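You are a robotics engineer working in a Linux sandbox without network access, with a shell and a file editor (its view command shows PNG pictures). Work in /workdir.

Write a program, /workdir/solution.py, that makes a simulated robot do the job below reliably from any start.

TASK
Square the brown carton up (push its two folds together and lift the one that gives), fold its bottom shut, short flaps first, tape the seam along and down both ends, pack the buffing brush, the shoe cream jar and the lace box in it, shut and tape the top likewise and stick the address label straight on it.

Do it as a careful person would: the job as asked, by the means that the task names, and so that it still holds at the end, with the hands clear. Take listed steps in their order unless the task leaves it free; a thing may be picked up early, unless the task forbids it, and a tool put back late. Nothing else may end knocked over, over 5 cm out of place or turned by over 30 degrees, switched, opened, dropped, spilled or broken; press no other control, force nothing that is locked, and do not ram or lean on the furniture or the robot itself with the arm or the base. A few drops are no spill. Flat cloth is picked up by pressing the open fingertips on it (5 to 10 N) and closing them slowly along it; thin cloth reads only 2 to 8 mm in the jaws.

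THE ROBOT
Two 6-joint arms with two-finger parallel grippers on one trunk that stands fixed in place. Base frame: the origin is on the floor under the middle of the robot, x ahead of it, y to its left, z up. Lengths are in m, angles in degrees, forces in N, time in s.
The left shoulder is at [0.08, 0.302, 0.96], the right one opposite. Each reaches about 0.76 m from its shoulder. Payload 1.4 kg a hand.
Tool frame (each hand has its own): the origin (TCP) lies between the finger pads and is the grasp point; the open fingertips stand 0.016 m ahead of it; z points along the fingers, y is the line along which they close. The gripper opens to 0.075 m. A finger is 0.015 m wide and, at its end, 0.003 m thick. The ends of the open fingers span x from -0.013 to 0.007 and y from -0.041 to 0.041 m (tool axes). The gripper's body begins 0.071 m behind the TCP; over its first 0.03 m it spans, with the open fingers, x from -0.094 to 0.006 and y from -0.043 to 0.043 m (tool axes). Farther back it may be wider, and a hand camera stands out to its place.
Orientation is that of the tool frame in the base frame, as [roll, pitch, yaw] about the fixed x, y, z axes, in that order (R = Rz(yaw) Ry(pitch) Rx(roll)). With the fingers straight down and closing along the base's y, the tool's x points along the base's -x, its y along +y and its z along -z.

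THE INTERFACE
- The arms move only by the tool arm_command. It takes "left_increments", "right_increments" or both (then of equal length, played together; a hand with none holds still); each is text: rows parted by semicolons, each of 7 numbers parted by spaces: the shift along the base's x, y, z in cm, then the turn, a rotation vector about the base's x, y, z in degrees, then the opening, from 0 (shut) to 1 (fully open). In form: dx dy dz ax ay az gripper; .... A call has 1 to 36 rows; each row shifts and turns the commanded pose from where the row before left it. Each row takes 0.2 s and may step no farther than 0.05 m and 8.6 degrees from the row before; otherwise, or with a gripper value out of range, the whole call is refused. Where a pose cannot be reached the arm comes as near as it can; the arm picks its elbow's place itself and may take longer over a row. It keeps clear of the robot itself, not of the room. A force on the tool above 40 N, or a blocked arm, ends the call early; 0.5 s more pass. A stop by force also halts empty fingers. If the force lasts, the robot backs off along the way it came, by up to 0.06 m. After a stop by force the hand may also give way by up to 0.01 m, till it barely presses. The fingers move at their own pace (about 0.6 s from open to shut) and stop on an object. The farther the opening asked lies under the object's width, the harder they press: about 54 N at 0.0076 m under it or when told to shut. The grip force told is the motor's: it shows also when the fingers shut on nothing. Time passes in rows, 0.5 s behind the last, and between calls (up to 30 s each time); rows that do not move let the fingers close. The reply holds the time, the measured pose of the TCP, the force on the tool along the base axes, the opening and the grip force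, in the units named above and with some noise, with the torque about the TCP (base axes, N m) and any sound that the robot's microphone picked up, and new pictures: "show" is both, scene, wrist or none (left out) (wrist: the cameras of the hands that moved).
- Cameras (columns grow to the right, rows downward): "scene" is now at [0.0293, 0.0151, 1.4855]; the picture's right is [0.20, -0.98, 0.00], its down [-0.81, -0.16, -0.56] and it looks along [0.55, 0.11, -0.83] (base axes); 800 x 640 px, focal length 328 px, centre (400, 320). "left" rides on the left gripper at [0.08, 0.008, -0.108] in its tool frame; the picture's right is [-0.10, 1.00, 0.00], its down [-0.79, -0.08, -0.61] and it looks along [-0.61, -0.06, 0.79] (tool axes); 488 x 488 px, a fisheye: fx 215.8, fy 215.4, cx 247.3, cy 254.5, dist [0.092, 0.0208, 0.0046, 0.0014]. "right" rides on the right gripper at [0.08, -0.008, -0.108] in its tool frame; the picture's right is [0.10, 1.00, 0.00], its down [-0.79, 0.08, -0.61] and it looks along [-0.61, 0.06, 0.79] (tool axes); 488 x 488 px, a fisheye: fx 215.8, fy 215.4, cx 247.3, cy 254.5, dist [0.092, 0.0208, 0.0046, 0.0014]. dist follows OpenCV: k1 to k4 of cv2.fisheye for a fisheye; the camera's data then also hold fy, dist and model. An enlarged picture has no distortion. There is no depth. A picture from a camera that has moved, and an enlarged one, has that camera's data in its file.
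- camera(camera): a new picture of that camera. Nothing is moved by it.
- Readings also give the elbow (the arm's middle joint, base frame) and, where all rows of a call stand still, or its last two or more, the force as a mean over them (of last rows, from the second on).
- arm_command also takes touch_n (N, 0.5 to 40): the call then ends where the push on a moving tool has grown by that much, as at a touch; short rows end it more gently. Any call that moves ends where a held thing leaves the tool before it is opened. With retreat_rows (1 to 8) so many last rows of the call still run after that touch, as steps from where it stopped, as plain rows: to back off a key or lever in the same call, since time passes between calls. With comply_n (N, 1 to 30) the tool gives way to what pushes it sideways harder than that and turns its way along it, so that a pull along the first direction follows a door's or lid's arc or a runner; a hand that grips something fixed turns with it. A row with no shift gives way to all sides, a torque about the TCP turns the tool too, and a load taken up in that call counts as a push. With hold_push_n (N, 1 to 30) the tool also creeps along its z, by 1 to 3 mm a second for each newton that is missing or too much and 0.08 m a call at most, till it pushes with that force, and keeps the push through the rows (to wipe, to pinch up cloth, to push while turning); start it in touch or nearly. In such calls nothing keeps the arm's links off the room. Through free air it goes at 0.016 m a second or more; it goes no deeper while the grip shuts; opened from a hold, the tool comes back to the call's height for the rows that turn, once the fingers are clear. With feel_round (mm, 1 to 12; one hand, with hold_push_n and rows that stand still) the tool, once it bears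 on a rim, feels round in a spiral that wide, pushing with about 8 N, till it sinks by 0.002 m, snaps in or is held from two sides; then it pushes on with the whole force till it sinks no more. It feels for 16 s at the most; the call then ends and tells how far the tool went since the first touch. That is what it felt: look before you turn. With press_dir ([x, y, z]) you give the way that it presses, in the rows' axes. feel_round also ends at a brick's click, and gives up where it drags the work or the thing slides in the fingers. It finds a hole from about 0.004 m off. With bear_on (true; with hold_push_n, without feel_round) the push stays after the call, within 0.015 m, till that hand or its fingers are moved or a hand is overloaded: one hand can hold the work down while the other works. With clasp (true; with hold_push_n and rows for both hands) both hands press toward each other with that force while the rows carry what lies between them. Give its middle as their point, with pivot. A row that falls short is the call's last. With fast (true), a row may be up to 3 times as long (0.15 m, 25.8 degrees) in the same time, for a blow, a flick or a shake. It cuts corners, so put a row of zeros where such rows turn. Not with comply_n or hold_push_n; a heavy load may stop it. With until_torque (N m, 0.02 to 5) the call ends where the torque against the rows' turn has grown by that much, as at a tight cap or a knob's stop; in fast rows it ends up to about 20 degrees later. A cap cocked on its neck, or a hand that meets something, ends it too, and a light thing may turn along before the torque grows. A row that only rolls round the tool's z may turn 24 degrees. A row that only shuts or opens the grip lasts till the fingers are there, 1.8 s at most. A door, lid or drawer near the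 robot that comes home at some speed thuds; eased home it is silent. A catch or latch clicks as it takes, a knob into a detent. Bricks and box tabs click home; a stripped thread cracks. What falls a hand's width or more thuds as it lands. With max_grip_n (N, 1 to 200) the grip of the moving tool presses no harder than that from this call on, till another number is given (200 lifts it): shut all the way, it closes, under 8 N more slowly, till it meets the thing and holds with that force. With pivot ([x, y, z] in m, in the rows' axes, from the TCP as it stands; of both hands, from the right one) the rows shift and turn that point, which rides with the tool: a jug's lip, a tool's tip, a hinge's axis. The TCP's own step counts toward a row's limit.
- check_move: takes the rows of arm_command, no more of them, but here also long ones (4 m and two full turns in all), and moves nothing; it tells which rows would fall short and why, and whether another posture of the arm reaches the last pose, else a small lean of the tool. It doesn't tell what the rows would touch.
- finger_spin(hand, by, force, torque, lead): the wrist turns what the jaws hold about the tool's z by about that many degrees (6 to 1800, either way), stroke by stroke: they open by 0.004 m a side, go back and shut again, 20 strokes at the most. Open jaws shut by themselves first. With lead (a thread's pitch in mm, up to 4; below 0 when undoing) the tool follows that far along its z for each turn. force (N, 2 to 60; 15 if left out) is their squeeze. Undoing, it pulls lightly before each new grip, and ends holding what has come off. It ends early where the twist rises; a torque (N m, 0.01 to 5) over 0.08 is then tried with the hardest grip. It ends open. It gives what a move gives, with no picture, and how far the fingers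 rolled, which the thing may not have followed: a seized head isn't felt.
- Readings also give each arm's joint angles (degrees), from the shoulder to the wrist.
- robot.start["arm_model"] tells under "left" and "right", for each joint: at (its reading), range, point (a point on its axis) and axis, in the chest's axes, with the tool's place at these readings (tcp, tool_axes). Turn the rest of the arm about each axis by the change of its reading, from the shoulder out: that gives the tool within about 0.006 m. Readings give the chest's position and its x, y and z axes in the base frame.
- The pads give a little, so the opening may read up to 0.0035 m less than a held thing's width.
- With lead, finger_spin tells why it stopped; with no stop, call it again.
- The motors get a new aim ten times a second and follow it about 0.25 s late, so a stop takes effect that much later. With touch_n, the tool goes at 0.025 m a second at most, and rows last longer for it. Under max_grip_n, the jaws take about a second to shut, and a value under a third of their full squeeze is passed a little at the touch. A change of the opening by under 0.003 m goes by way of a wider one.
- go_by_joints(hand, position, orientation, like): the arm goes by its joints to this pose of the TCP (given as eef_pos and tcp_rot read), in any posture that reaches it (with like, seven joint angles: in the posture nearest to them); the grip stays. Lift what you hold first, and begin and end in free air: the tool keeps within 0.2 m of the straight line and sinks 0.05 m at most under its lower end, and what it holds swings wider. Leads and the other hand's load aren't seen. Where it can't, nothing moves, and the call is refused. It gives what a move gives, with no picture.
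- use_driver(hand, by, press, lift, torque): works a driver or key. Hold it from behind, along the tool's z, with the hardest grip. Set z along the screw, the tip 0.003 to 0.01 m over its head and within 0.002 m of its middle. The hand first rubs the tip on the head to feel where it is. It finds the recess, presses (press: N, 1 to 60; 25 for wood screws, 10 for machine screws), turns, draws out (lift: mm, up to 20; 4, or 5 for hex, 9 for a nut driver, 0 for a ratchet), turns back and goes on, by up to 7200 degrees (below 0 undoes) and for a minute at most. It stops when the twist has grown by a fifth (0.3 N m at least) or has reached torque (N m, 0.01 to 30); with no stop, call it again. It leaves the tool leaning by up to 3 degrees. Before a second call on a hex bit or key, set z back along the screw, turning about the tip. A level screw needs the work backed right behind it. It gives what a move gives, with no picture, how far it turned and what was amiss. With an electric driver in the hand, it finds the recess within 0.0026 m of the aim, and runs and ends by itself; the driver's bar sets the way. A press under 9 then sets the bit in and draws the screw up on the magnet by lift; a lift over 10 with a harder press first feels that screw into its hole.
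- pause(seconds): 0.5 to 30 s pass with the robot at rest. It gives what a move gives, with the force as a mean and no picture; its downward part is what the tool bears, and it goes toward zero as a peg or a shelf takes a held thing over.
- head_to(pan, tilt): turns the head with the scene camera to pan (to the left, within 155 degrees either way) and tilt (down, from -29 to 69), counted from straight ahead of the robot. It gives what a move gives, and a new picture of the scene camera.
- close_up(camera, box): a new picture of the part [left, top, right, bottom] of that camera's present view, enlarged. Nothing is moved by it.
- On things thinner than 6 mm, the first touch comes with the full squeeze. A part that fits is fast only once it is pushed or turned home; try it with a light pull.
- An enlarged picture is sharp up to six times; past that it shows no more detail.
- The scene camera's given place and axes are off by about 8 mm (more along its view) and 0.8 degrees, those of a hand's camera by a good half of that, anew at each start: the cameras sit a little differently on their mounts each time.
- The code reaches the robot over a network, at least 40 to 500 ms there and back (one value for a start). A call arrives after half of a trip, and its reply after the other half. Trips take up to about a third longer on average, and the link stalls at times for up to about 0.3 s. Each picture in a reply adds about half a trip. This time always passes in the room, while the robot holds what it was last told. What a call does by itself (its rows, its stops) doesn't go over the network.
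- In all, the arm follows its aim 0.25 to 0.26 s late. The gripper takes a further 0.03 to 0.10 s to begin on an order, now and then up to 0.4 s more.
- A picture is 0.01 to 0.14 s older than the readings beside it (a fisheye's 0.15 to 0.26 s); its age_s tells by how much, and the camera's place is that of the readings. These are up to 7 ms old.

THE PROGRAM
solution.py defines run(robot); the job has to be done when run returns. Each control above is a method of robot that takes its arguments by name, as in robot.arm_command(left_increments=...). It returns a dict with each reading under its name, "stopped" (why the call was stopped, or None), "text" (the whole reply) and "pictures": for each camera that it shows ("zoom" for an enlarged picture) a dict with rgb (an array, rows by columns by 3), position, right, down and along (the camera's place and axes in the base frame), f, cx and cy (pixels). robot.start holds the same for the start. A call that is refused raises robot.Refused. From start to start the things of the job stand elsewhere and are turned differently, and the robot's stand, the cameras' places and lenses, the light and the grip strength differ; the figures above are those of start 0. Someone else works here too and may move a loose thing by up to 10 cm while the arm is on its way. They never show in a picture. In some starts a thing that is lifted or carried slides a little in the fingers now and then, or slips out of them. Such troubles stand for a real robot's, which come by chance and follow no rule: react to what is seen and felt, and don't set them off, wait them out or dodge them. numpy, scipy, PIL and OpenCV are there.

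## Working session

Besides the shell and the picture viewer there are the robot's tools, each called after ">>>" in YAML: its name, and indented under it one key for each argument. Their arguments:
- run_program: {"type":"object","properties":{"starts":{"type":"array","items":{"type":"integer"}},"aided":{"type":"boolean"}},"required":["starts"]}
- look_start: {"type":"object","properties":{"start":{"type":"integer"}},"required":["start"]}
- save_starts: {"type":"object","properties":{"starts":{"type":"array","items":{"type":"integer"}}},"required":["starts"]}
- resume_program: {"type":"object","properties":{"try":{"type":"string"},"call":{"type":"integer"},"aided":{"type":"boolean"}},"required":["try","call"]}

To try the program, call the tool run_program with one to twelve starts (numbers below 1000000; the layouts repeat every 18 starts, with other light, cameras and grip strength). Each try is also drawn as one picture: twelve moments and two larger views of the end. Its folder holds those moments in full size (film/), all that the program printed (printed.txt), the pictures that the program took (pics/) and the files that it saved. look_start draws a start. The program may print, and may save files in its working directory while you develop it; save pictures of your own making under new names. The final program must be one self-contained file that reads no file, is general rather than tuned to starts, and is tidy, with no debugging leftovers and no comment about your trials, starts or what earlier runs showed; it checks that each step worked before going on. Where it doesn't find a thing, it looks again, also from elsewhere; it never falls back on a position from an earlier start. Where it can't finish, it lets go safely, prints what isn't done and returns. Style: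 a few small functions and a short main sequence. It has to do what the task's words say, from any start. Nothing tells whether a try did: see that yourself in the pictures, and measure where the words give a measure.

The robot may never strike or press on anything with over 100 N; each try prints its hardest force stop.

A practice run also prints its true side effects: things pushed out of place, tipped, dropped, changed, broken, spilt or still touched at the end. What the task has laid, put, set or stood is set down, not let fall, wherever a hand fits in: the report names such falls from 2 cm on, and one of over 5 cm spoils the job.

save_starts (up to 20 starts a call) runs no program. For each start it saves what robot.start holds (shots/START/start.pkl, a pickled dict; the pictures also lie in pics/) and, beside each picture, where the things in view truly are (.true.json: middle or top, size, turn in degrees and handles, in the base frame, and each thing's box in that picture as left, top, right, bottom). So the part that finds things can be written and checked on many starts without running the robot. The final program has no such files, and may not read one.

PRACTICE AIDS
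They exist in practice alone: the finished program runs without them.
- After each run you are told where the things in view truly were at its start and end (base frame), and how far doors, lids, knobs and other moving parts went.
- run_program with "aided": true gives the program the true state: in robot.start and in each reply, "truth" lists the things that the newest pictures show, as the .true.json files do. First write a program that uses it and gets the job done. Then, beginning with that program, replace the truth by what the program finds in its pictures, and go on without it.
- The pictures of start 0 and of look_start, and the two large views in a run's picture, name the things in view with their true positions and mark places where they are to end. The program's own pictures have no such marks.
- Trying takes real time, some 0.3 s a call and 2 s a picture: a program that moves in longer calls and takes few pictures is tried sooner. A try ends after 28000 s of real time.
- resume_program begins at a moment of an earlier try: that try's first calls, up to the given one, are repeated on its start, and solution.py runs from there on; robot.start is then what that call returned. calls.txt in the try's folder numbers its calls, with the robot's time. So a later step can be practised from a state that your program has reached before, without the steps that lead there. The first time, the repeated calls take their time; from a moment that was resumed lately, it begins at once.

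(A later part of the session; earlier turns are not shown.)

```bash
cd /workdir; ls; wc -l src/*; cat src/00_geometry.py src/10_arms.py
```

```text
__pycache__
dev
pics
runs
shots
solution.py
src
src_074
src_075
start0
v
   95 src/00_geometry.py
  338 src/10_arms.py
  165 src/20_cameras.py
  219 src/30_find.py
  334 src/40_job.py
  355 src/50_carton.py
  219 src/60_tape.py
   94 src/70_main.py
 1819 total
"""Squares up, tapes, packs and labels a shipping carton with two arms.

Lengths are in m, angles in degrees and forces in N, all in the base frame unless said otherwise.
"""
from collections import namedtuple
from contextlib import suppress
from dataclasses import dataclass
from itertools import product

import cv2
import numpy as np
from scipy.optimize import least_squares
from scipy.spatial.transform import Rotation

X, Y, Z = np.eye(3)
TABLE = 0.74
SIDE = {'left': 1, 'right': -1}
OTHER = {'left': 'right', 'right': 'left'}


class Failed(Exception):
    """A step did not have the effect that it should have."""


def require(condition, complaint):
    if not condition:
        raise Failed(complaint)


# ---------------------------------------------------------------- geometry

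def vec(*values):
    return np.array(values, float)


def norm(v):
    return np.linalg.norm(v, axis=-1)


def unit(v):
    return v / norm(v)


def sin(degrees):
    return np.sin(np.radians(degrees))


def cos(degrees):
    return np.cos(np.radians(degrees))


def bearing(v):
    return np.degrees(np.arctan2(v[1], v[0]))


def wrap(degrees, period=360):
    return (degrees + period / 2) % period - period / 2


def mix(a, b, t):
    return a + (b - a) * t


def skew(v):
    return np.array([[0, -v[2], v[1]], [v[2], 0, -v[0]], [-v[1], v[0], 0]])


def rot(axis, degrees):
    """The rotation about a unit axis."""
    K = skew(axis)
    return np.eye(3) + sin(degrees) * K + (1 - cos(degrees)) * K @ K


def from_rotvec(degrees):
    return Rotation.from_rotvec(degrees, degrees=True).as_matrix()


def turn_between(start, end):
    return Rotation.from_matrix(end @ start.T).as_rotvec(degrees=True)


def frame(z, x):
    """The axes with this z and with x as near the given one as can be."""
    z = unit(z)
    x = unit(x - z * (x @ z))
    return np.column_stack([x, skew(z) @ x, z])


def aim(azimuth, dip, roll=0):
    """Tool axes that point to the azimuth and dip below level, the camera underneath at roll 0."""
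    return rot(Z, azimuth) @ rot(Y, dip) @ rot(X, roll) @ frame(X, -Z)


DOWN = aim(0, 90)


# ---------------------------------------------------------------- the arms

LIMITS = np.array([[-148, 173], [-88, 118], [2, 175], [-88, 88], [2, 178], [-118, 118]], float)
STIFFNESS = vec(80, 80, 80, 10, 10, 10)             # of the motors, N m / rad
FLEX = vec(0, 0.05, 0.05, 0.6, 1.3, 1.3)            # give that the motors don't see, degrees / N m
MOST_GIVE = 0.095, 0.39                             # of a pushing arm: m at the tool, rad at a joint
FRICTION = vec(0.25, 0.55, 0.6, 0.45, 0.4, 0.33)    # how far a moving joint trails its aim
TCP, TIP = np.zeros(3), vec(-0.003, 0, 0.016)       # points in the tool frame
CAMERA, CHEST_CORNER = vec(0.08, 0, -0.108), vec(0.19, 0, 0.865)
OPENING = 0.075
READY = vec(-7, 3, 104, 73, 90, 0)                  # joint angles: over the table's near edge
ASIDE = vec(-78, 10, 96, 74, 90, 0)                 # joint angles: out of the head camera's view


def chain(hand, q):
    """Points on the six joints, their axes, and the tool's place and axes at the angles q."""
    s = SIDE[hand]
    out = vec(cos(q[0]), -s * sin(q[0]), 0)
    side = vec(-out[1], out[0], 0)

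    def leaning(degrees):
        return sin(degrees) * out + cos(degrees) * Z

    shoulder = vec(0.06, 0.3 * s, 0.96) + 0.02 * out
    elbow = shoulder + 0.264 * leaning(q[1])
    wrist = elbow + 0.245 * leaning(q[1] + q[2]) + 0.06 * leaning(q[1] + q[2] - 90)
    ahead, under = leaning(sum(q[1:4])), leaning(sum(q[1:4]) + 90)
    knuckle = wrist + 0.074 * ahead
    z = sin(q[4]) * ahead - s * cos(q[4]) * side
    R = frame(z, rot(z, -s * q[5]) @ under)
    points = np.array([shoulder - 0.02 * out, shoulder, elbow, wrist, knuckle, knuckle])
    axes = np.array([-s * Z, side, side, side, -s * under, -s * z])
    return points, axes, knuckle + R @ vec(0.044, 0, 0.1663), R


def tool_pose(hand, q):
    return chain(hand, q)[2:]


def jacobian(hand, q, at):
    """How far the tool's point `at` moves for each radian of each joint."""
    points, axes, p, R = chain(hand, q)
    return np.cross(axes, p + R @ at - points).T


def joints_for(hand, p, R):
    """The joint angles for a tool pose, or None if it is too far."""
    s = SIDE[hand]
    w = p - R @ vec(0.044, 0, 0.1663) - vec(0.06, 0.3 * s, 0.96)
    out = unit(vec(w[0], w[1], 0))
    z = R[:, 2]
    dip = bearing((z @ out, -z[2]))
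    swing = np.degrees(np.arcsin(np.clip(z @ vec(-out[1], out[0], 0), -1, 1)))
    r, h = w @ out - 0.02 - 0.074 * cos(dip), w[2] + 0.074 * sin(dip)
    upper, lower = 0.264, np.hypot(0.245, 0.06)
    c = (r * r + h * h - upper ** 2 - lower ** 2) / (2 * upper * lower)
    if abs(c) > 1:
        return None
    bend = np.degrees(np.arccos(c))
    shoulder = bearing((h, r)) - bearing((upper + lower * c, lower * sin(bend)))
    elbow = bend + bearing((0.245, 0.06))
    under = -sin(dip) * out - cos(dip) * Z
    roll = bearing((under @ R[:, 0], -under @ R[:, 1]))
    return vec(-s * bearing(w), shoulder, elbow, dip - shoulder - elbow + 90, 90 + s * swing,
               -s * roll)


def margin(hand, p, R):
    """The least room at a tool pose: for the joints in degrees, for the camera in 2 mm."""
    q = joints_for(hand, p, R)
    if q is None:
        return -99
    x, _, z = p + R @ CAMERA - CHEST_CORNER
    return min(*(q - LIMITS[:, 0]), *(LIMITS[:, 1] - q), q[2] - 22, 500 * max(x, z))


def hand_balls(hand, p, R, grip):
    """Rows of x, y, z and radius that together fill a hand and its forearm."""
    half = grip * OPENING / 2
    balls = [(x, s * (half + y), z, r) for s in (1, -1) for x, y, z, r in (
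        (-0.003, 0.002, 0.01, 0.006), (-0.03, 0.008, -0.025, 0.012),
        (-0.075, 0.016, -0.058, 0.014), (-0.006, 0.016, -0.058, 0.014))]
    balls += [(x, y, -0.086, 0.017) for x in (-0.08, -0.044, -0.008) for y in (-0.028, 0.028)]
    balls += [(-0.044, 0, -0.125, 0.035), (-0.044, 0, -0.166, 0.045), (*CAMERA, 0.02)]
    balls = np.array(balls)
    balls[:, :3] = p + balls[:, :3] @ R.T
    elbow, wrist = chain(hand, joints_for(hand, p, R))[0][2:4]
    return np.vstack([balls, (*wrist, 0.045), (*mix(wrist, elbow, 0.3), 0.04)])


def distance(points, place, blocks):
    """How far each point is from blocks that stand at a place; below zero inside of them."""
    own = place.own(points)
    beyond = np.array([np.maximum(b.min(0) - own, own - b.max(0)) for b in blocks])
    return (norm(np.maximum(beyond, 0)) + np.minimum(beyond.max(-1), 0)).min(0)


def clearance(balls, places):
    """The least gap between balls and the things that stand at these places."""
    return min(((distance(balls[:, :3], place, thing.bulk) - balls[:, 3]).min()
                for thing, place in places.items()), default=1)


def to(p=None, R=None, grip=None, push=None, at=None, finger=None):
    """A waypoint: the tool's point `at` (on one finger, if named) goes to p and pushes so hard.

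    Whatever is left out stays as it was.
    """
    given = dict(p=p, R=R, grip=grip, push=push, at=at, finger=finger)
    return {key: value for key, value in given.items() if value is not None}


class Arm:
    """One soft arm: where it truly is, and what to tell it so that it gets and pushes somewhere."""

    def __init__(self, hand, reply):
        self.hand = hand
        self.error = np.zeros(9)            # of the readings: six joint angles and a shift
        self.bend = np.zeros(6)
        self.at, self.finger, self.load = TCP, 0, None
        self.grip = 0 if reply[hand + '_grip_force'] > 5 else reply[hand + '_finger_gap'] / OPENING
        self.read(reply)
        self.reset()

    def read(self, reply):
        turned = Rotation.from_euler('xyz', reply[self.hand + '_tcp_rot'], degrees=True)
        self.reading = np.array(reply[self.hand + '_eef_pos']), turned.as_matrix()
        q = joints_for(self.hand, *self.reading)
        self.read_q = np.delete(reply[self.hand + '_joint angles'], 2) if q is None else q
        self.true_q = self.read_q + self.error[:6] + self.bend
        self.true_p, self.true_R = self.pose(self.true_q)
        self.gap = reply[self.hand + '_finger_gap']

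    def pose(self, q):
        p, R = tool_pose(self.hand, q)
        return p + self.error[6:], R

    def rest(self):
        """Takes the place where the arm is as its aim."""
        self.p, self.R, self.q = self.now(), self.true_R, self.true_q
        self.push, self.bias, self.way = np.zeros(3), np.zeros(6), np.zeros(6)

    def reset(self):
        """Takes the place where the arm is as its last command, too."""
        self.told = self.reading
        self.rest()

    def point(self):
        return self.at + Y * self.finger * self.grip * OPENING / 2

    def now(self):
        return self.true_p + self.true_R @ self.point()

    def lag(self):
        return self.p - self.now()

    def use(self, at=None, finger=None):
        """Makes another point of the tool the one that is steered."""
        old = self.point()
        if at is not None:
            self.at, self.finger = at, 0
        if finger is not None:
            self.finger = finger
        self.p = self.p + self.R @ (self.point() - old)

    def solve(self, p, R):
        q = joints_for(self.hand, p - R @ self.point() - self.error[6:], R)
        require(q is not None, f'the {self.hand} arm cannot reach so far')
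        return q

    def stiffness(self):
        J = jacobian(self.hand, self.q, self.point())
        return np.linalg.inv(J @ (J / STIFFNESS).T)

    def command(self):
        """The pose and opening to ask for, allowing for friction, load and the push."""
        q = self.solve(self.p, self.R)
        self.way = np.where(abs(q - self.q) > 0.03, np.sign(q - self.q), self.way)
        self.q = q
        torque = jacobian(self.hand, q, self.point()).T @ self.push
        give = torque / STIFFNESS
        torque /= max(1, *vec(norm(jacobian(self.hand, q, TCP) @ give), abs(give).max()) / MOST_GIVE)
        if self.load is not None:
            weight, centre = self.load
            torque += jacobian(self.hand, q, centre)[2] * weight
        self.bend = -FLEX * torque
        asked = (q - self.error[:6] - self.bend + self.bias + self.way * FRICTION
                 + np.degrees(torque / STIFFNESS))
        asked = np.clip(asked, LIMITS[:, 0] + 0.3, LIMITS[:, 1] - 0.3)
        return (*tool_pose(self.hand, asked), min(self.grip, 1))

    def correct(self):
        """Shifts the command by what the joints have fallen short."""
        short = self.q - self.true_q
        reverses = (abs(short) > 0.12) & (short * self.way < 0)
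        self.bias = self.bias + 0.8 * short + 0.6 * reverses * self.way * FRICTION
        self.way = np.where(reverses, -self.way, self.way)
        return self.command()


class Bot:
    """Both arms and the cameras."""

    def __init__(self, robot, places):
        self.robot, self.places = robot, places
        self.reply = robot.pause(seconds=0.5)
        self.arms = {hand: Arm(hand, self.reply) for hand in SIDE}
        self.left, self.right = self.arms.values()
        self.mounts = {camera: np.zeros(6) for camera in ('scene', *SIDE)}
        self.overview = None

    def go(self, left=None, right=None, speed=0.2, spin=50, **options):
        """Takes one or both hands through a waypoint or a list of them, in step."""
        paths = {hand: [path] if isinstance(path, dict) else path
                 for hand, path in zip(SIDE, (left, right)) if path is not None}
        rows = {hand: [] for hand in paths}
        for i in range(max(map(len, paths.values()))):
            legs = {hand: self.leg(hand, path[i] if i < len(path) else {})
                    for hand, path in paths.items()}
            count = max(max(norm(new.p - old.p) / (0.2 * speed),
                            norm(turn_between(old.R, new.R)) / (0.2 * spin),
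                            norm(new.push - old.push) / 3,
                            6 * abs((new.grip - old.grip) * self.arms[hand].finger))
                        for hand, (old, new) in legs.items())
            for t, hand in product(np.linspace(0, 1, int(count) + 2)[1:], legs):
                arm, (old, new) = self.arms[hand], legs[hand]
                arm.R = from_rotvec(turn_between(old.R, new.R) * t) @ old.R
                arm.p, arm.grip = mix(old.p, new.p, t), mix(old.grip, new.grip, t)
                arm.push = mix(old.push, new.push, t)
                rows[hand].append(arm.command())
        self.send(rows, **options)

    def leg(self, hand, waypoint):
        arm = self.arms[hand]
        arm.use(waypoint.get('at'), waypoint.get('finger'))
        old = Aim(arm.p, arm.R, arm.grip, arm.push)
        return old, old._replace(**{key: waypoint[key] for key in Aim._fields if key in waypoint})

    def move(self, hand, *path, **options):
        self.go(**{hand: list(path)}, **options)

    def together(self, pose, *steps, **options):
        """Takes both hands through the waypoints that pose(hand, *step) gives."""
        self.go(*([pose(hand, *step) for step in steps] for hand in SIDE), **options)

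    def travel(self, left=None, right=None):
        """Takes free hands to a waypoint, or to joint angles, by turning each joint evenly."""
        legs = {}
        for arm, goal in zip(self.arms.values(), (left, right)):
            if isinstance(goal, dict):
                arm.use(goal.get('at'), goal.get('finger'))
                arm.grip = goal.get('grip', arm.grip)
                goal = arm.solve(goal['p'], goal['R'])
            if goal is not None:
                legs[arm] = arm.q, goal
        count = int(max(abs(end - start).max() for start, end in legs.values()) / 11) + 2
        rows = {arm.hand: [] for arm in legs}
        for arm, (start, end) in legs.items():
            for p, arm.R in self.hopping(arm, np.linspace(start, end, count)):
                arm.p, arm.push = p + arm.R @ arm.point(), FREE
                rows[arm.hand].append(arm.command())
        self.send(rows)

    def hopping(self, arm, postures):
        """The tool's poses after the first, raised where the arm would come too near a thing."""
        poses = [arm.pose(q) for q in postures]
        balls = [hand_balls(arm.hand, *tool_pose(arm.hand, q), arm.grip) for q in postures]
        gaps = [clearance(some, self.places) for some in balls]
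        enough = min(0.02, gaps[0], gaps[-1])
        rises = vec(*(next((up for up in np.arange(0, 0.07, 0.01) if gap >= enough
                            or clearance(some + (0, 0, up, 0), self.places) >= enough), 0)
                      for some, gap in zip(balls, gaps)))
        steps = np.arange(len(poses))
        rises = (rises - 0.015 * abs(steps - steps[:, None])).max(1)
        return [(p + Z * rise, R) for (p, R), rise in zip(poses, rises)][1:] + poses[-1:]

    def settle(self, *hands, tries=1, within=0.0012):
        """Brings free hands nearer to their aims."""
        for _ in range(tries):
            rows = {hand: [self.arms[hand].correct()] for hand in hands or SIDE
                    if norm(self.arms[hand].lag()) > within}
            if rows:
                self.send(rows)

    def send(self, rows, **options):
        lines = {hand: [] for hand in rows}
        for commands in zip(*rows.values()):
            steps = [np.r_[100 * (p - self.arms[hand].told[0]),
                           turn_between(self.arms[hand].told[1], R)]
                     for hand, (p, R, _) in zip(rows, commands)]
            parts = 1 + int(max(max(norm(step[:3]) / 4.9, norm(step[3:]) / 8.5) for step in steps))
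            for hand, step, (p, R, grip) in zip(rows, steps, commands):
                lines[hand] += [' '.join(f'{x:.4f}' for x in (*step / parts, grip))] * parts
                self.arms[hand].told = p, R
        for i in range(0, len(lines[hand]), 36):
            texts = {hand + '_increments': ';'.join(lines[hand][i:i + 36]) for hand in lines}
            self.take(self.robot.arm_command(**texts, **options))

    def take(self, reply):
        self.reply = reply
        for arm in self.arms.values():
            arm.read(reply)
        if reply['stopped'] or 'out of reach' in reply['text']:
            for arm in self.arms.values():
                arm.reset()
            raise Failed(reply['stopped'] or 'a pose was out of reach')

    def pause(self, seconds):
        self.take(self.robot.pause(seconds=seconds))

    def heard(self, sound):
        lines = self.reply['text'].split('\n')
        return any(line.startswith('heard') and sound in line for line in lines)

    def view(self, picture, camera):
        if camera == 'scene':
            return View(picture).mounted(self.mounts[camera])
        arm = self.arms[camera]
        view = View(picture).carried(arm.reading, (arm.true_p, arm.true_R))
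        return view.mounted(self.mounts[camera])

    def look(self, point, radius):
        """An enlarged picture of a place, from the head."""
        width, height = self.overview.size
        half = np.clip(self.overview.f * radius / norm(point - self.overview.position), 54, 300)
        half = vec(half * width / height, half)
        middle = np.clip(self.overview.project(point), half, vec(width, height) - half)
        box = [int(x) for x in (*(middle - half), *(middle + half))]
        return self.view(self.robot.close_up(camera='scene', box=box)['pictures']['zoom'], 'scene')

    def look_from(self, hand):
        return self.view(self.robot.camera(camera=hand)['pictures'][hand], hand)


Aim = namedtuple('Aim', 'p R grip push')
FREE = np.zeros(3)
```

```bash
cd /workdir; cat src/20_cameras.py src/30_find.py
```

```text
# ---------------------------------------------------------------- the cameras

POSTURES = [(56, 35, 104, -10, 138, -96), (25, 3, 124, 7, 127, -99), (-6, 1, 126, 6, 57, -59),
            (-19, 27, 93, 65, 17, -92), (28, 31, 61, 74, 81, -63), (24, 4, 99, 65, 95, -34),
            (53, 56, 49, 61, 148, 23), (42, 28, 79, 62, 99, 106), (40, 13, 121, 3, 128, 95),
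            (14, 22, 142, -57, 72, 62), (22, 29, 108, 2, 54, 102), (13, 0, 118, 40, 46, 98),
            (-30, 14, 136, 28, 19, 77), (21, 45, 76, 46, 30, 31)]
FINGERS_IN_PICTURE = np.array([(170, 205), (200, 205), (205, 345), (300, 345), (300, 205),
                               (340, 205), (430, 300), (430, 488), (70, 488), (70, 300)])


class View:
    """A picture with its camera's place and lens."""

    def __init__(self, picture, position=None, axes=None):
        self.picture, self.rgb, self.f = picture, picture['rgb'], picture['f']
        self.size = self.rgb.shape[1::-1]
        self.position = np.array(picture['position']) if position is None else position
        given = np.column_stack([picture[axis] for axis in ('right', 'down', 'along')])
        self.axes = given if axes is None else axes
        self.centre = vec(picture['cx'], picture['cy']) - 0.5
        self.scale = vec(self.f, picture.get('fy', self.f))
        self.fisheye = [*picture['dist'][::-1], 1] if 'dist' in picture else None

    def carried(self, old, new):
        """The view with the hand that carries the camera at a new pose in place of the old."""
        turn = new[1] @ old[1].T
        return View(self.picture, new[0] + turn @ (self.position - old[0]), turn @ self.axes)

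    def mounted(self, error):
        """The view corrected by a shift and a turn of the camera on its mount."""
        return View(self.picture, self.position + self.axes @ error[:3],
                    self.axes @ from_rotvec(error[3:6]))

    def project(self, points):
        d = (points - self.position) @ self.axes
        if self.fisheye is None:
            return self.centre + self.scale * d[..., :2] / d[..., 2:]
        r = norm(d[..., :2])[..., None] + 1e-12
        angle = np.arctan2(r, d[..., 2:])
        angle = angle * np.polyval(self.fisheye, angle ** 2)
        return self.centre + self.scale * angle * d[..., :2] / r

    def rays(self, pixels):
        """Unit directions of pixels, in the camera's axes."""
        d = (pixels - self.centre) / self.scale
        r = norm(d)[..., None] + 1e-9
        angle = np.arctan(r)
        if self.fisheye is not None:
            grid = np.linspace(0, 1.4, 400)
            angle = np.interp(r, grid * np.polyval(self.fisheye, grid ** 2), grid)
        return np.concatenate([np.sin(angle) * d / r, np.cos(angle)], -1)


def features(view):
    grey = cv2.cvtColor(view.rgb, cv2.COLOR_RGB2GRAY)
    mask = None
    if view.fisheye is not None:
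        mask = cv2.circle(np.zeros_like(grey), tuple(map(int, view.centre)), 262, 255, -1)
        cv2.fillPoly(mask, [FINGERS_IN_PICTURE], 0)
    sift = cv2.SIFT_create(1300, contrastThreshold=0.015, enable_precise_upscale=True)
    points, looks = sift.detectAndCompute(grey, mask)
    return view.rays(np.array([p.pt for p in points])), np.sqrt(looks / looks.sum(1)[:, None])


def ray_miss(baseline, a, b):
    """The angle in radians by which two rays fail to meet."""
    na, nb = np.cross(baseline, a), np.cross(baseline, b)
    return (na * b).sum(-1) / np.sqrt((na ** 2).sum(-1) + (nb ** 2).sum(-1) + 1e-12)


def shared_features(views):
    """Rows of two view numbers and the two rays to a feature that both views show."""
    found, rows = [features(view) for view in views], []
    for i, j in zip(*np.tril_indices(len(views), -1)):
        baseline = views[j].position - views[i].position
        likeness = found[i][1] @ found[j][1].T
        own, best = np.arange(len(likeness)), likeness.argmax(1)
        first, mutual = likeness[own, best], likeness.argmax(0)[best] == own
        likeness[own, best] = 0
        clear = mutual & (1 - first < 0.64 * (1 - likeness.max(1)))
        a, b = found[i][0][clear], found[j][0][best[clear]]
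        near = abs(ray_miss(baseline, a @ views[i].axes.T, b @ views[j].axes.T)) < 0.2
        a, b = a[near], b[near]
        if len(a) < 12 or norm(baseline) < 0.02:
            continue
        _, good = cv2.findEssentialMat(a[:, :2] / a[:, 2:], b[:, :2] / b[:, 2:], np.eye(3),
                                       cv2.RANSAC, 0.999, 0.006)
        if good is not None and good.sum() >= 12:
            kept = np.flatnonzero(good)
            rows += [(i, j, *a[k], *b[k]) for k in kept[::1 + len(kept) // 60]]
    require(len(rows) > 300, 'the cameras see too little in common')
    return np.array(rows)


def camera_errors(shots):
    """The errors of mounts and joint readings that make all pictures agree, and the points seen.

    A shot is a camera's name, the joint readings of its arm and its view.
    """
    rows = shared_features([view for _, _, view in shots])
    i, j = rows[:, :2].astype(int).T
    of_hand = [0.004] * 3 + [0.4] * 3 + [0.5, 0.5, 0.5, 3, 3, 4, 0.012, 0.012, 0.006]
    spread = np.r_[[0.008] * 3, [0.8] * 3, of_hand, of_hand]
    read = [None if q is None else tool_pose(camera, q) for camera, q, _ in shots]

    def named(x):
        return dict(zip(('scene', *SIDE), np.split(x * spread, [6, 21])))

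    def rays(x):
        errors, views = named(x), []
        for (camera, q, view), pose in zip(shots, read):
            if q is not None:
                p, R = tool_pose(camera, q + errors[camera][6:12])
                view = view.carried(pose, (p + errors[camera][12:], R))
            views.append(view.mounted(errors[camera]))
        places, axes = np.array([v.position for v in views]), np.array([v.axes for v in views])
        return (places[j] - places[i], np.einsum('nij,nj->ni', axes[i], rows[:, 2:5]),
                np.einsum('nij,nj->ni', axes[j], rows[:, 5:]), places[i])

    def misfit(x, scale):
        miss = ray_miss(*rays(x)[:3]) / scale
        return np.r_[0.5 * np.sign(miss) * np.sqrt(np.log1p(miss ** 2)), x]

    x = np.zeros(len(spread))
    for scale in (0.05, 0.015, 0.005, 0.0025):
        x = least_squares(misfit, x, args=(scale,), max_nfev=8, ftol=1e-4).x
    baseline, a, b, origin = rays(x)
    miss, normal = abs(ray_miss(baseline, a, b)), np.cross(a, b)
    require(np.median(miss) < 0.005, 'the pictures do not agree')
    depth = (np.cross(baseline, b) * normal).sum(1) / ((normal ** 2).sum(1) + 1e-12)
    return named(x), (origin + a * depth[:, None])[(miss < 0.004) & (norm(normal) > 0.25)]


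def calibrate(bot):
    """Finds the errors of cameras and arms from pictures of the table. Gives the points seen."""
    bot.travel(READY, READY)
    bot.travel(ASIDE, ASIDE)
    bot.overview = View(bot.robot.head_to(pan=0, tilt=57)['pictures']['scene'])
    views = [bot.overview, bot.look(vec(0.75, -0.04, 0.85), 0.22),
             *(bot.look(vec(0.48, y, TABLE), 0.22) for y in (-0.15, 0.2))]
    shots = [('scene', None, View(view.picture)) for view in views]
    for hand, arm in bot.arms.items():
        bot.travel(**{hand: READY})
        for posture in POSTURES:
            bot.travel(**{hand: vec(*posture)})
            bot.pause(0.5)
            shots.append((hand, arm.read_q, View(bot.robot.camera(camera=hand)['pictures'][hand])))
        bot.travel(**{hand: READY})
        bot.travel(**{hand: ASIDE})
    errors, points = camera_errors(shots)
    correct(bot, errors)
    return points


def correct(bot, errors):
    """Adds errors of the mounts, and for the hands of their arms' readings, to those known."""
    for camera, error in errors.items():
        bot.mounts[camera] = bot.mounts[camera] + error[:6]
    for hand, arm in bot.arms.items():
        arm.error = arm.error + errors[hand][6:]
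        arm.read(bot.reply)
        arm.p, arm.R, arm.q = arm.now(), arm.true_R, arm.true_q



# ---------------------------------------------------------------- finding things

def block(length, width, low, high, x=0, y=0):
    return np.array(list(product(x + length * vec(-0.5, 0, 0.5), y + width * vec(-0.5, 0, 0.5),
                                 (low, high))))


def disc(radius, low, high, x=0, y=0):
    return np.array([(x + radius * cos(a), y + radius * sin(a), z)
                     for a in range(0, 360, 15) for z in (low, high)])


class Place(namedtuple('Place', 'x y yaw z', defaults=[0])):
    """Level axes on the table, or z above it."""

    @property
    def axes(self):
        return rot(Z, self.yaw)

    def placed(self, points):
        return vec(self.x, self.y, TABLE + self.z) + points @ self.axes.T

    def at(self, x=0, y=0, z=0):
        return self.placed(vec(x, y, z))

    def own(self, points):
        return (points - self.at()) @ self.axes

    def towards(self, other, t):
        return Place(*mix(vec(*self), vec(*other), t))

    def near(self, other, distance, degrees):
        return norm(self.own(other.at())[:2]) < distance and abs(self.yaw - other.yaw) < degrees


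@dataclass(eq=False)
class Thing:
    name: str
    colour: str
    period: int         # it looks the same after a turn by so much
    parts: list         # convex, and all of that colour
    bulk: list          # blocks that hold all of it
    ground: str = 'table'       # the colour round the parts


FLAT = Thing('flat carton', 'card', 180, [block(0.254, 0.366, 0.004, 0.0125)],
             [block(0.254, 0.37, 0, 0.0125)])
BRUSH = Thing('buffing brush', 'card', 180, [block(0.117, 0.039, 0.018, 0.033)],
              [block(0.12, 0.042, 0, 0.034)])
JAR = Thing('shoe cream jar', 'lid', 10, [disc(0.0255, 0.028, 0.041)],
            [block(0.048, 0.048, 0, 0.041)])
LACES = Thing('lace box', 'yellow', 180, [block(0.085, 0.045, 0, 0.024)],
              [block(0.085, 0.045, 0, 0.024)])
LABEL = Thing('address label', 'white', 180, [block(0.114, 0.076, 0.075, 0.075)],
              [block(0.118, 0.12, 0, 0.075, 0.026), block(0.114, 0.076, 0.07, 0.075)], 'grey')
GUN = Thing('tape gun', 'red', 360, [disc(0.0365, 0.0555, 0.0555, 0.037, 0.0095),
                                     block(0.128, 0.019, 0.014, 0.044, -0.086, -0.018)],
            [block(0.108, 0.108, 0, 0.058, 0.037, 0.0085), block(0.13, 0.024, 0, 0.046, -0.087, -0.018),
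             block(0.08, 0.06, 0, 0.058, 0.115, -0.035)])

HALF_LENGTH, HALF_WIDTH = 0.1136, 0.0785        # of the carton's outside
LONG_HINGE, SHORT_HINGE, FLAP = 0.0765, 0.1117, 0.0765
OPEN_END, SHUT_END = 0.127, 0.055               # how far these are from the walls' middle
SPRUNG = 53                                     # the fold of a long flap that was shut and let go
HINGES = 0, 0.1765, 0, 0.1025                   # how high the upper ones are after each tip


def lying(far_end, lean):
    """The carton on its side, open towards the robot, its short walls leaning to the left."""
    body = block(OPEN_END + far_end, 2 * HALF_LENGTH, 0, 2 * HALF_WIDTH, (far_end - OPEN_END) / 2)
    return [body + np.outer(body[:, 2], vec(0, sin(lean), cos(lean) - 1)) - Y * HALF_WIDTH * sin(lean)]


def standing(hinge, *folds):
    """The standing carton with its near, far, right and left upper flap folded in so far."""
    parts = [block(2 * HALF_WIDTH, 2 * HALF_LENGTH, 0, hinge + 0.002)]
    for fold, turn in zip(folds, (0, 180, 90, 270)):
        out, half = (SHORT_HINGE, LONG_HINGE) if turn % 180 else (LONG_HINGE, SHORT_HINGE)
        flap = block(0.004, 2 * half, 0, FLAP) @ rot(Y, fold).T + vec(-out, 0, hinge)
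        parts.append(flap @ rot(Z, turn).T)
    return parts


def table_blue(view):
    r, g, b = cv2.split(np.float32(view.rgb))
    bluish = (b > 1.15 * r) & (b > 1.02 * g) & (g > 1.05 * r) & (g > 40)
    require(bluish.sum() > 500, 'the table is not in view')
    return np.median(view.rgb[bluish], 0)


def filled(outlines, shape):
    mask = np.zeros(shape, np.uint8)
    for outline in outlines:
        cv2.fillConvexPoly(mask, cv2.convexHull(np.int32(outline * 16)), 1, shift=4)
    return mask


def climb(score, start, steps, rounds=5):
    """Goes uphill from the start, one number or two at a time, in ever shorter steps."""
    x, best = vec(*start), score(vec(*start))
    single = np.diag(steps)[np.flatnonzero(steps)]
    moves = [*single, *(a + s * b for i, a in enumerate(single[:3]) for b in single[:i]
                        for s in (1, -1))]
    for scale in 0.5 ** np.arange(rounds):
        better = True
        while better:
            better = False
            for move, sign in product(moves, (scale, -scale)):
                while (value := score(x + sign * move)) > best:
                    x, best, better = x + sign * move, value, True
    return x


class Sight:
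    """The colours in a view, with the table's blue as the measure of the light."""

    def __init__(self, view, blue=None):
        self.view = view
        blue = table_blue(view) if blue is None else blue
        rgb = cv2.GaussianBlur(view.rgb, (0, 0), 0.8)
        balanced = np.float32(rgb * vec(0.8, 1, 1.2) / blue)
        hue, sat, value = cv2.split(cv2.cvtColor(balanced, cv2.COLOR_RGB2HSV))
        hue = wrap(hue - 60) + 60
        table = (hue > 170) & (sat > 0.12) & (value > 0.4) & (rgb.min(2) < 225)
        white = (sat < 0.25) & (value > 1.4) & ~table
        card = (hue > 22) & (hue < 48) & (sat > 0.2) & (sat < 0.6) & (value > 0.25)
        tape = (hue > 20) & (hue < 42) & (sat > 0.58)
        red = (abs(hue) < 11) & (sat > 0.35)
        masks = dict(table=table, white=white, card=card, tape=tape, red=red, carton=card | tape,
                     grey=(sat < 0.25) & ~white & ~table,
                     lid=(hue > 9) & (hue < 26) & (sat > 0.17),
                     yellow=(hue > 39) & (hue < 70) & (sat > 0.2) | white)
        self.masks = {name: np.float32(mask) for name, mask in masks.items()}

    def table_top(self):
        """A mask of the table top with all that is on it."""
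        blue = cv2.erode(np.uint8(self.masks['table']), np.ones((7, 7)))
        patches = cv2.connectedComponents(blue)[1]
        sizes = np.bincount(patches[patches > 0], minlength=2)
        large = np.argwhere((sizes > 0.1 * sizes.max())[patches])[:, ::-1]
        require(len(large), 'the table is not in view')
        return np.float32(cv2.dilate(filled([large], blue.shape), np.ones((7, 7))))

    def from_above(self, image, height, cell=0.004):
        """An image redrawn as the plan of a level plane, and the place of each cell."""
        x, y = np.meshgrid(np.arange(0.1, 0.9, cell), np.arange(-0.75, 0.75, cell), indexing='ij')
        points = np.dstack([x, y, np.full_like(x, TABLE + height)])
        pixels = np.float32(self.view.project(points))
        pixels[(points - self.view.position) @ self.view.axes[:, 2] < 0.02] = -1
        return cv2.remap(image, pixels, None, cv2.INTER_LINEAR), points

    def table_edges(self):
        """The x of the table's near edge and the y of its right and its left edge."""
        plan, points = self.from_above(self.table_top(), 0)
        x, y = points[plan > 0.5][:, :2].T
        beside = y[abs(x - 0.48) < 0.02]
        return x[abs(y) < 0.2].min() + 0.008, beside.min(), beside.max()

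    def search(self, thing, around=None, cell=0.004):
        """Where the thing's outline best matches a patch of its colour that stands alone."""
        evidence = self.masks[thing.colour] * self.table_top() - 0.8 * self.masks[thing.ground]
        plan, points = self.from_above(evidence, np.mean([p[:, 2].max() for p in thing.parts]), cell)
        likely = 1 if around is None else norm(around.own(points)[..., :2]) < 0.2
        reach = int(norm(np.vstack(thing.parts)[:, :2]).max() / cell) + 6
        found = []
        for yaw in range(-thing.period // 2, thing.period // 2, 10):
            outlines = [(part @ rot(Z, yaw).T)[:, 1::-1] / cell + reach for part in thing.parts]
            inside = filled(outlines, (2 * reach + 1,) * 2)
            rim = cv2.dilate(inside, np.ones((9, 9))) - cv2.dilate(inside, np.ones((3, 3)))
            kernel = inside / inside.sum() - 0.7 * rim / rim.sum()
            score = likely * cv2.filter2D(plan, -1, kernel, borderType=cv2.BORDER_CONSTANT)
            found.append((score.max(), Place(*points.reshape(-1, 3)[score.argmax(), :2], yaw)))
        return max(found)[1]

    def covered(self, image, parts):
        """The sum of an image over the outline of convex parts, and that outline's area."""
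        outlines = [self.view.project(part) for part in parts]
        corners = np.vstack(outlines)
        low, high = np.int32(np.clip([corners.min(0), corners.max(0) + 2], 0, self.view.size))
        patch = image[low[1]:high[1], low[0]:high[0]]
        if not patch.size:
            return 0, 1
        mask = filled([outline - low for outline in outlines], patch.shape)
        area = cv2.countNonZero(mask)
        return cv2.mean(patch, mask)[0] * area, max(area, 1)

    def share(self, colour, parts):
        return np.divide(*self.covered(self.masks[colour], parts))

    def spill(self, colour, parts):
        """The share of a colour in a band round the outline of the parts."""
        middle = np.vstack(parts).mean(0)
        outer, inner = (self.covered(self.masks[colour], [mix(middle, part, scale) for part in parts])
                        for scale in (1.3, 1.08))
        return (outer[0] - inner[0]) / max(outer[1] - inner[1], 1)

    def fit(self, colour, shape, starts, steps, spread=np.inf):
        """The numbers for which a shape covers most of its colour and least of the table."""
        evidence = self.masks[colour] - 0.2 - 0.6 * self.masks['table']
        weight = 0.004 * self.covered(evidence, shape(vec(*starts[0])))[1]

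        def score(x, start):
            stray = np.sum(((x - start) / spread) ** 2) if abs(x[2] - start[2]) < 25 else np.inf
            return self.covered(evidence, shape(x))[0] - weight * stray

        tops = [climb(lambda x: score(x, start), start, steps) for start in starts]
        return max(tops, key=lambda x: score(x, x))

    def locate(self, thing, around=None):
        """The thing's place, or None if it doesn't show."""
        def shape(x):
            return [Place(*x).placed(part) for part in thing.parts]

        x = self.fit(thing.colour, shape, [self.search(thing, around)[:3]], (0.006, 0.006, 4))
        if self.share(thing.colour, shape(x)) < 0.65 or self.share('table', shape(x)) > 0.1:
            return None
        return Place(x[0], x[1], wrap(x[2], thing.period))
```

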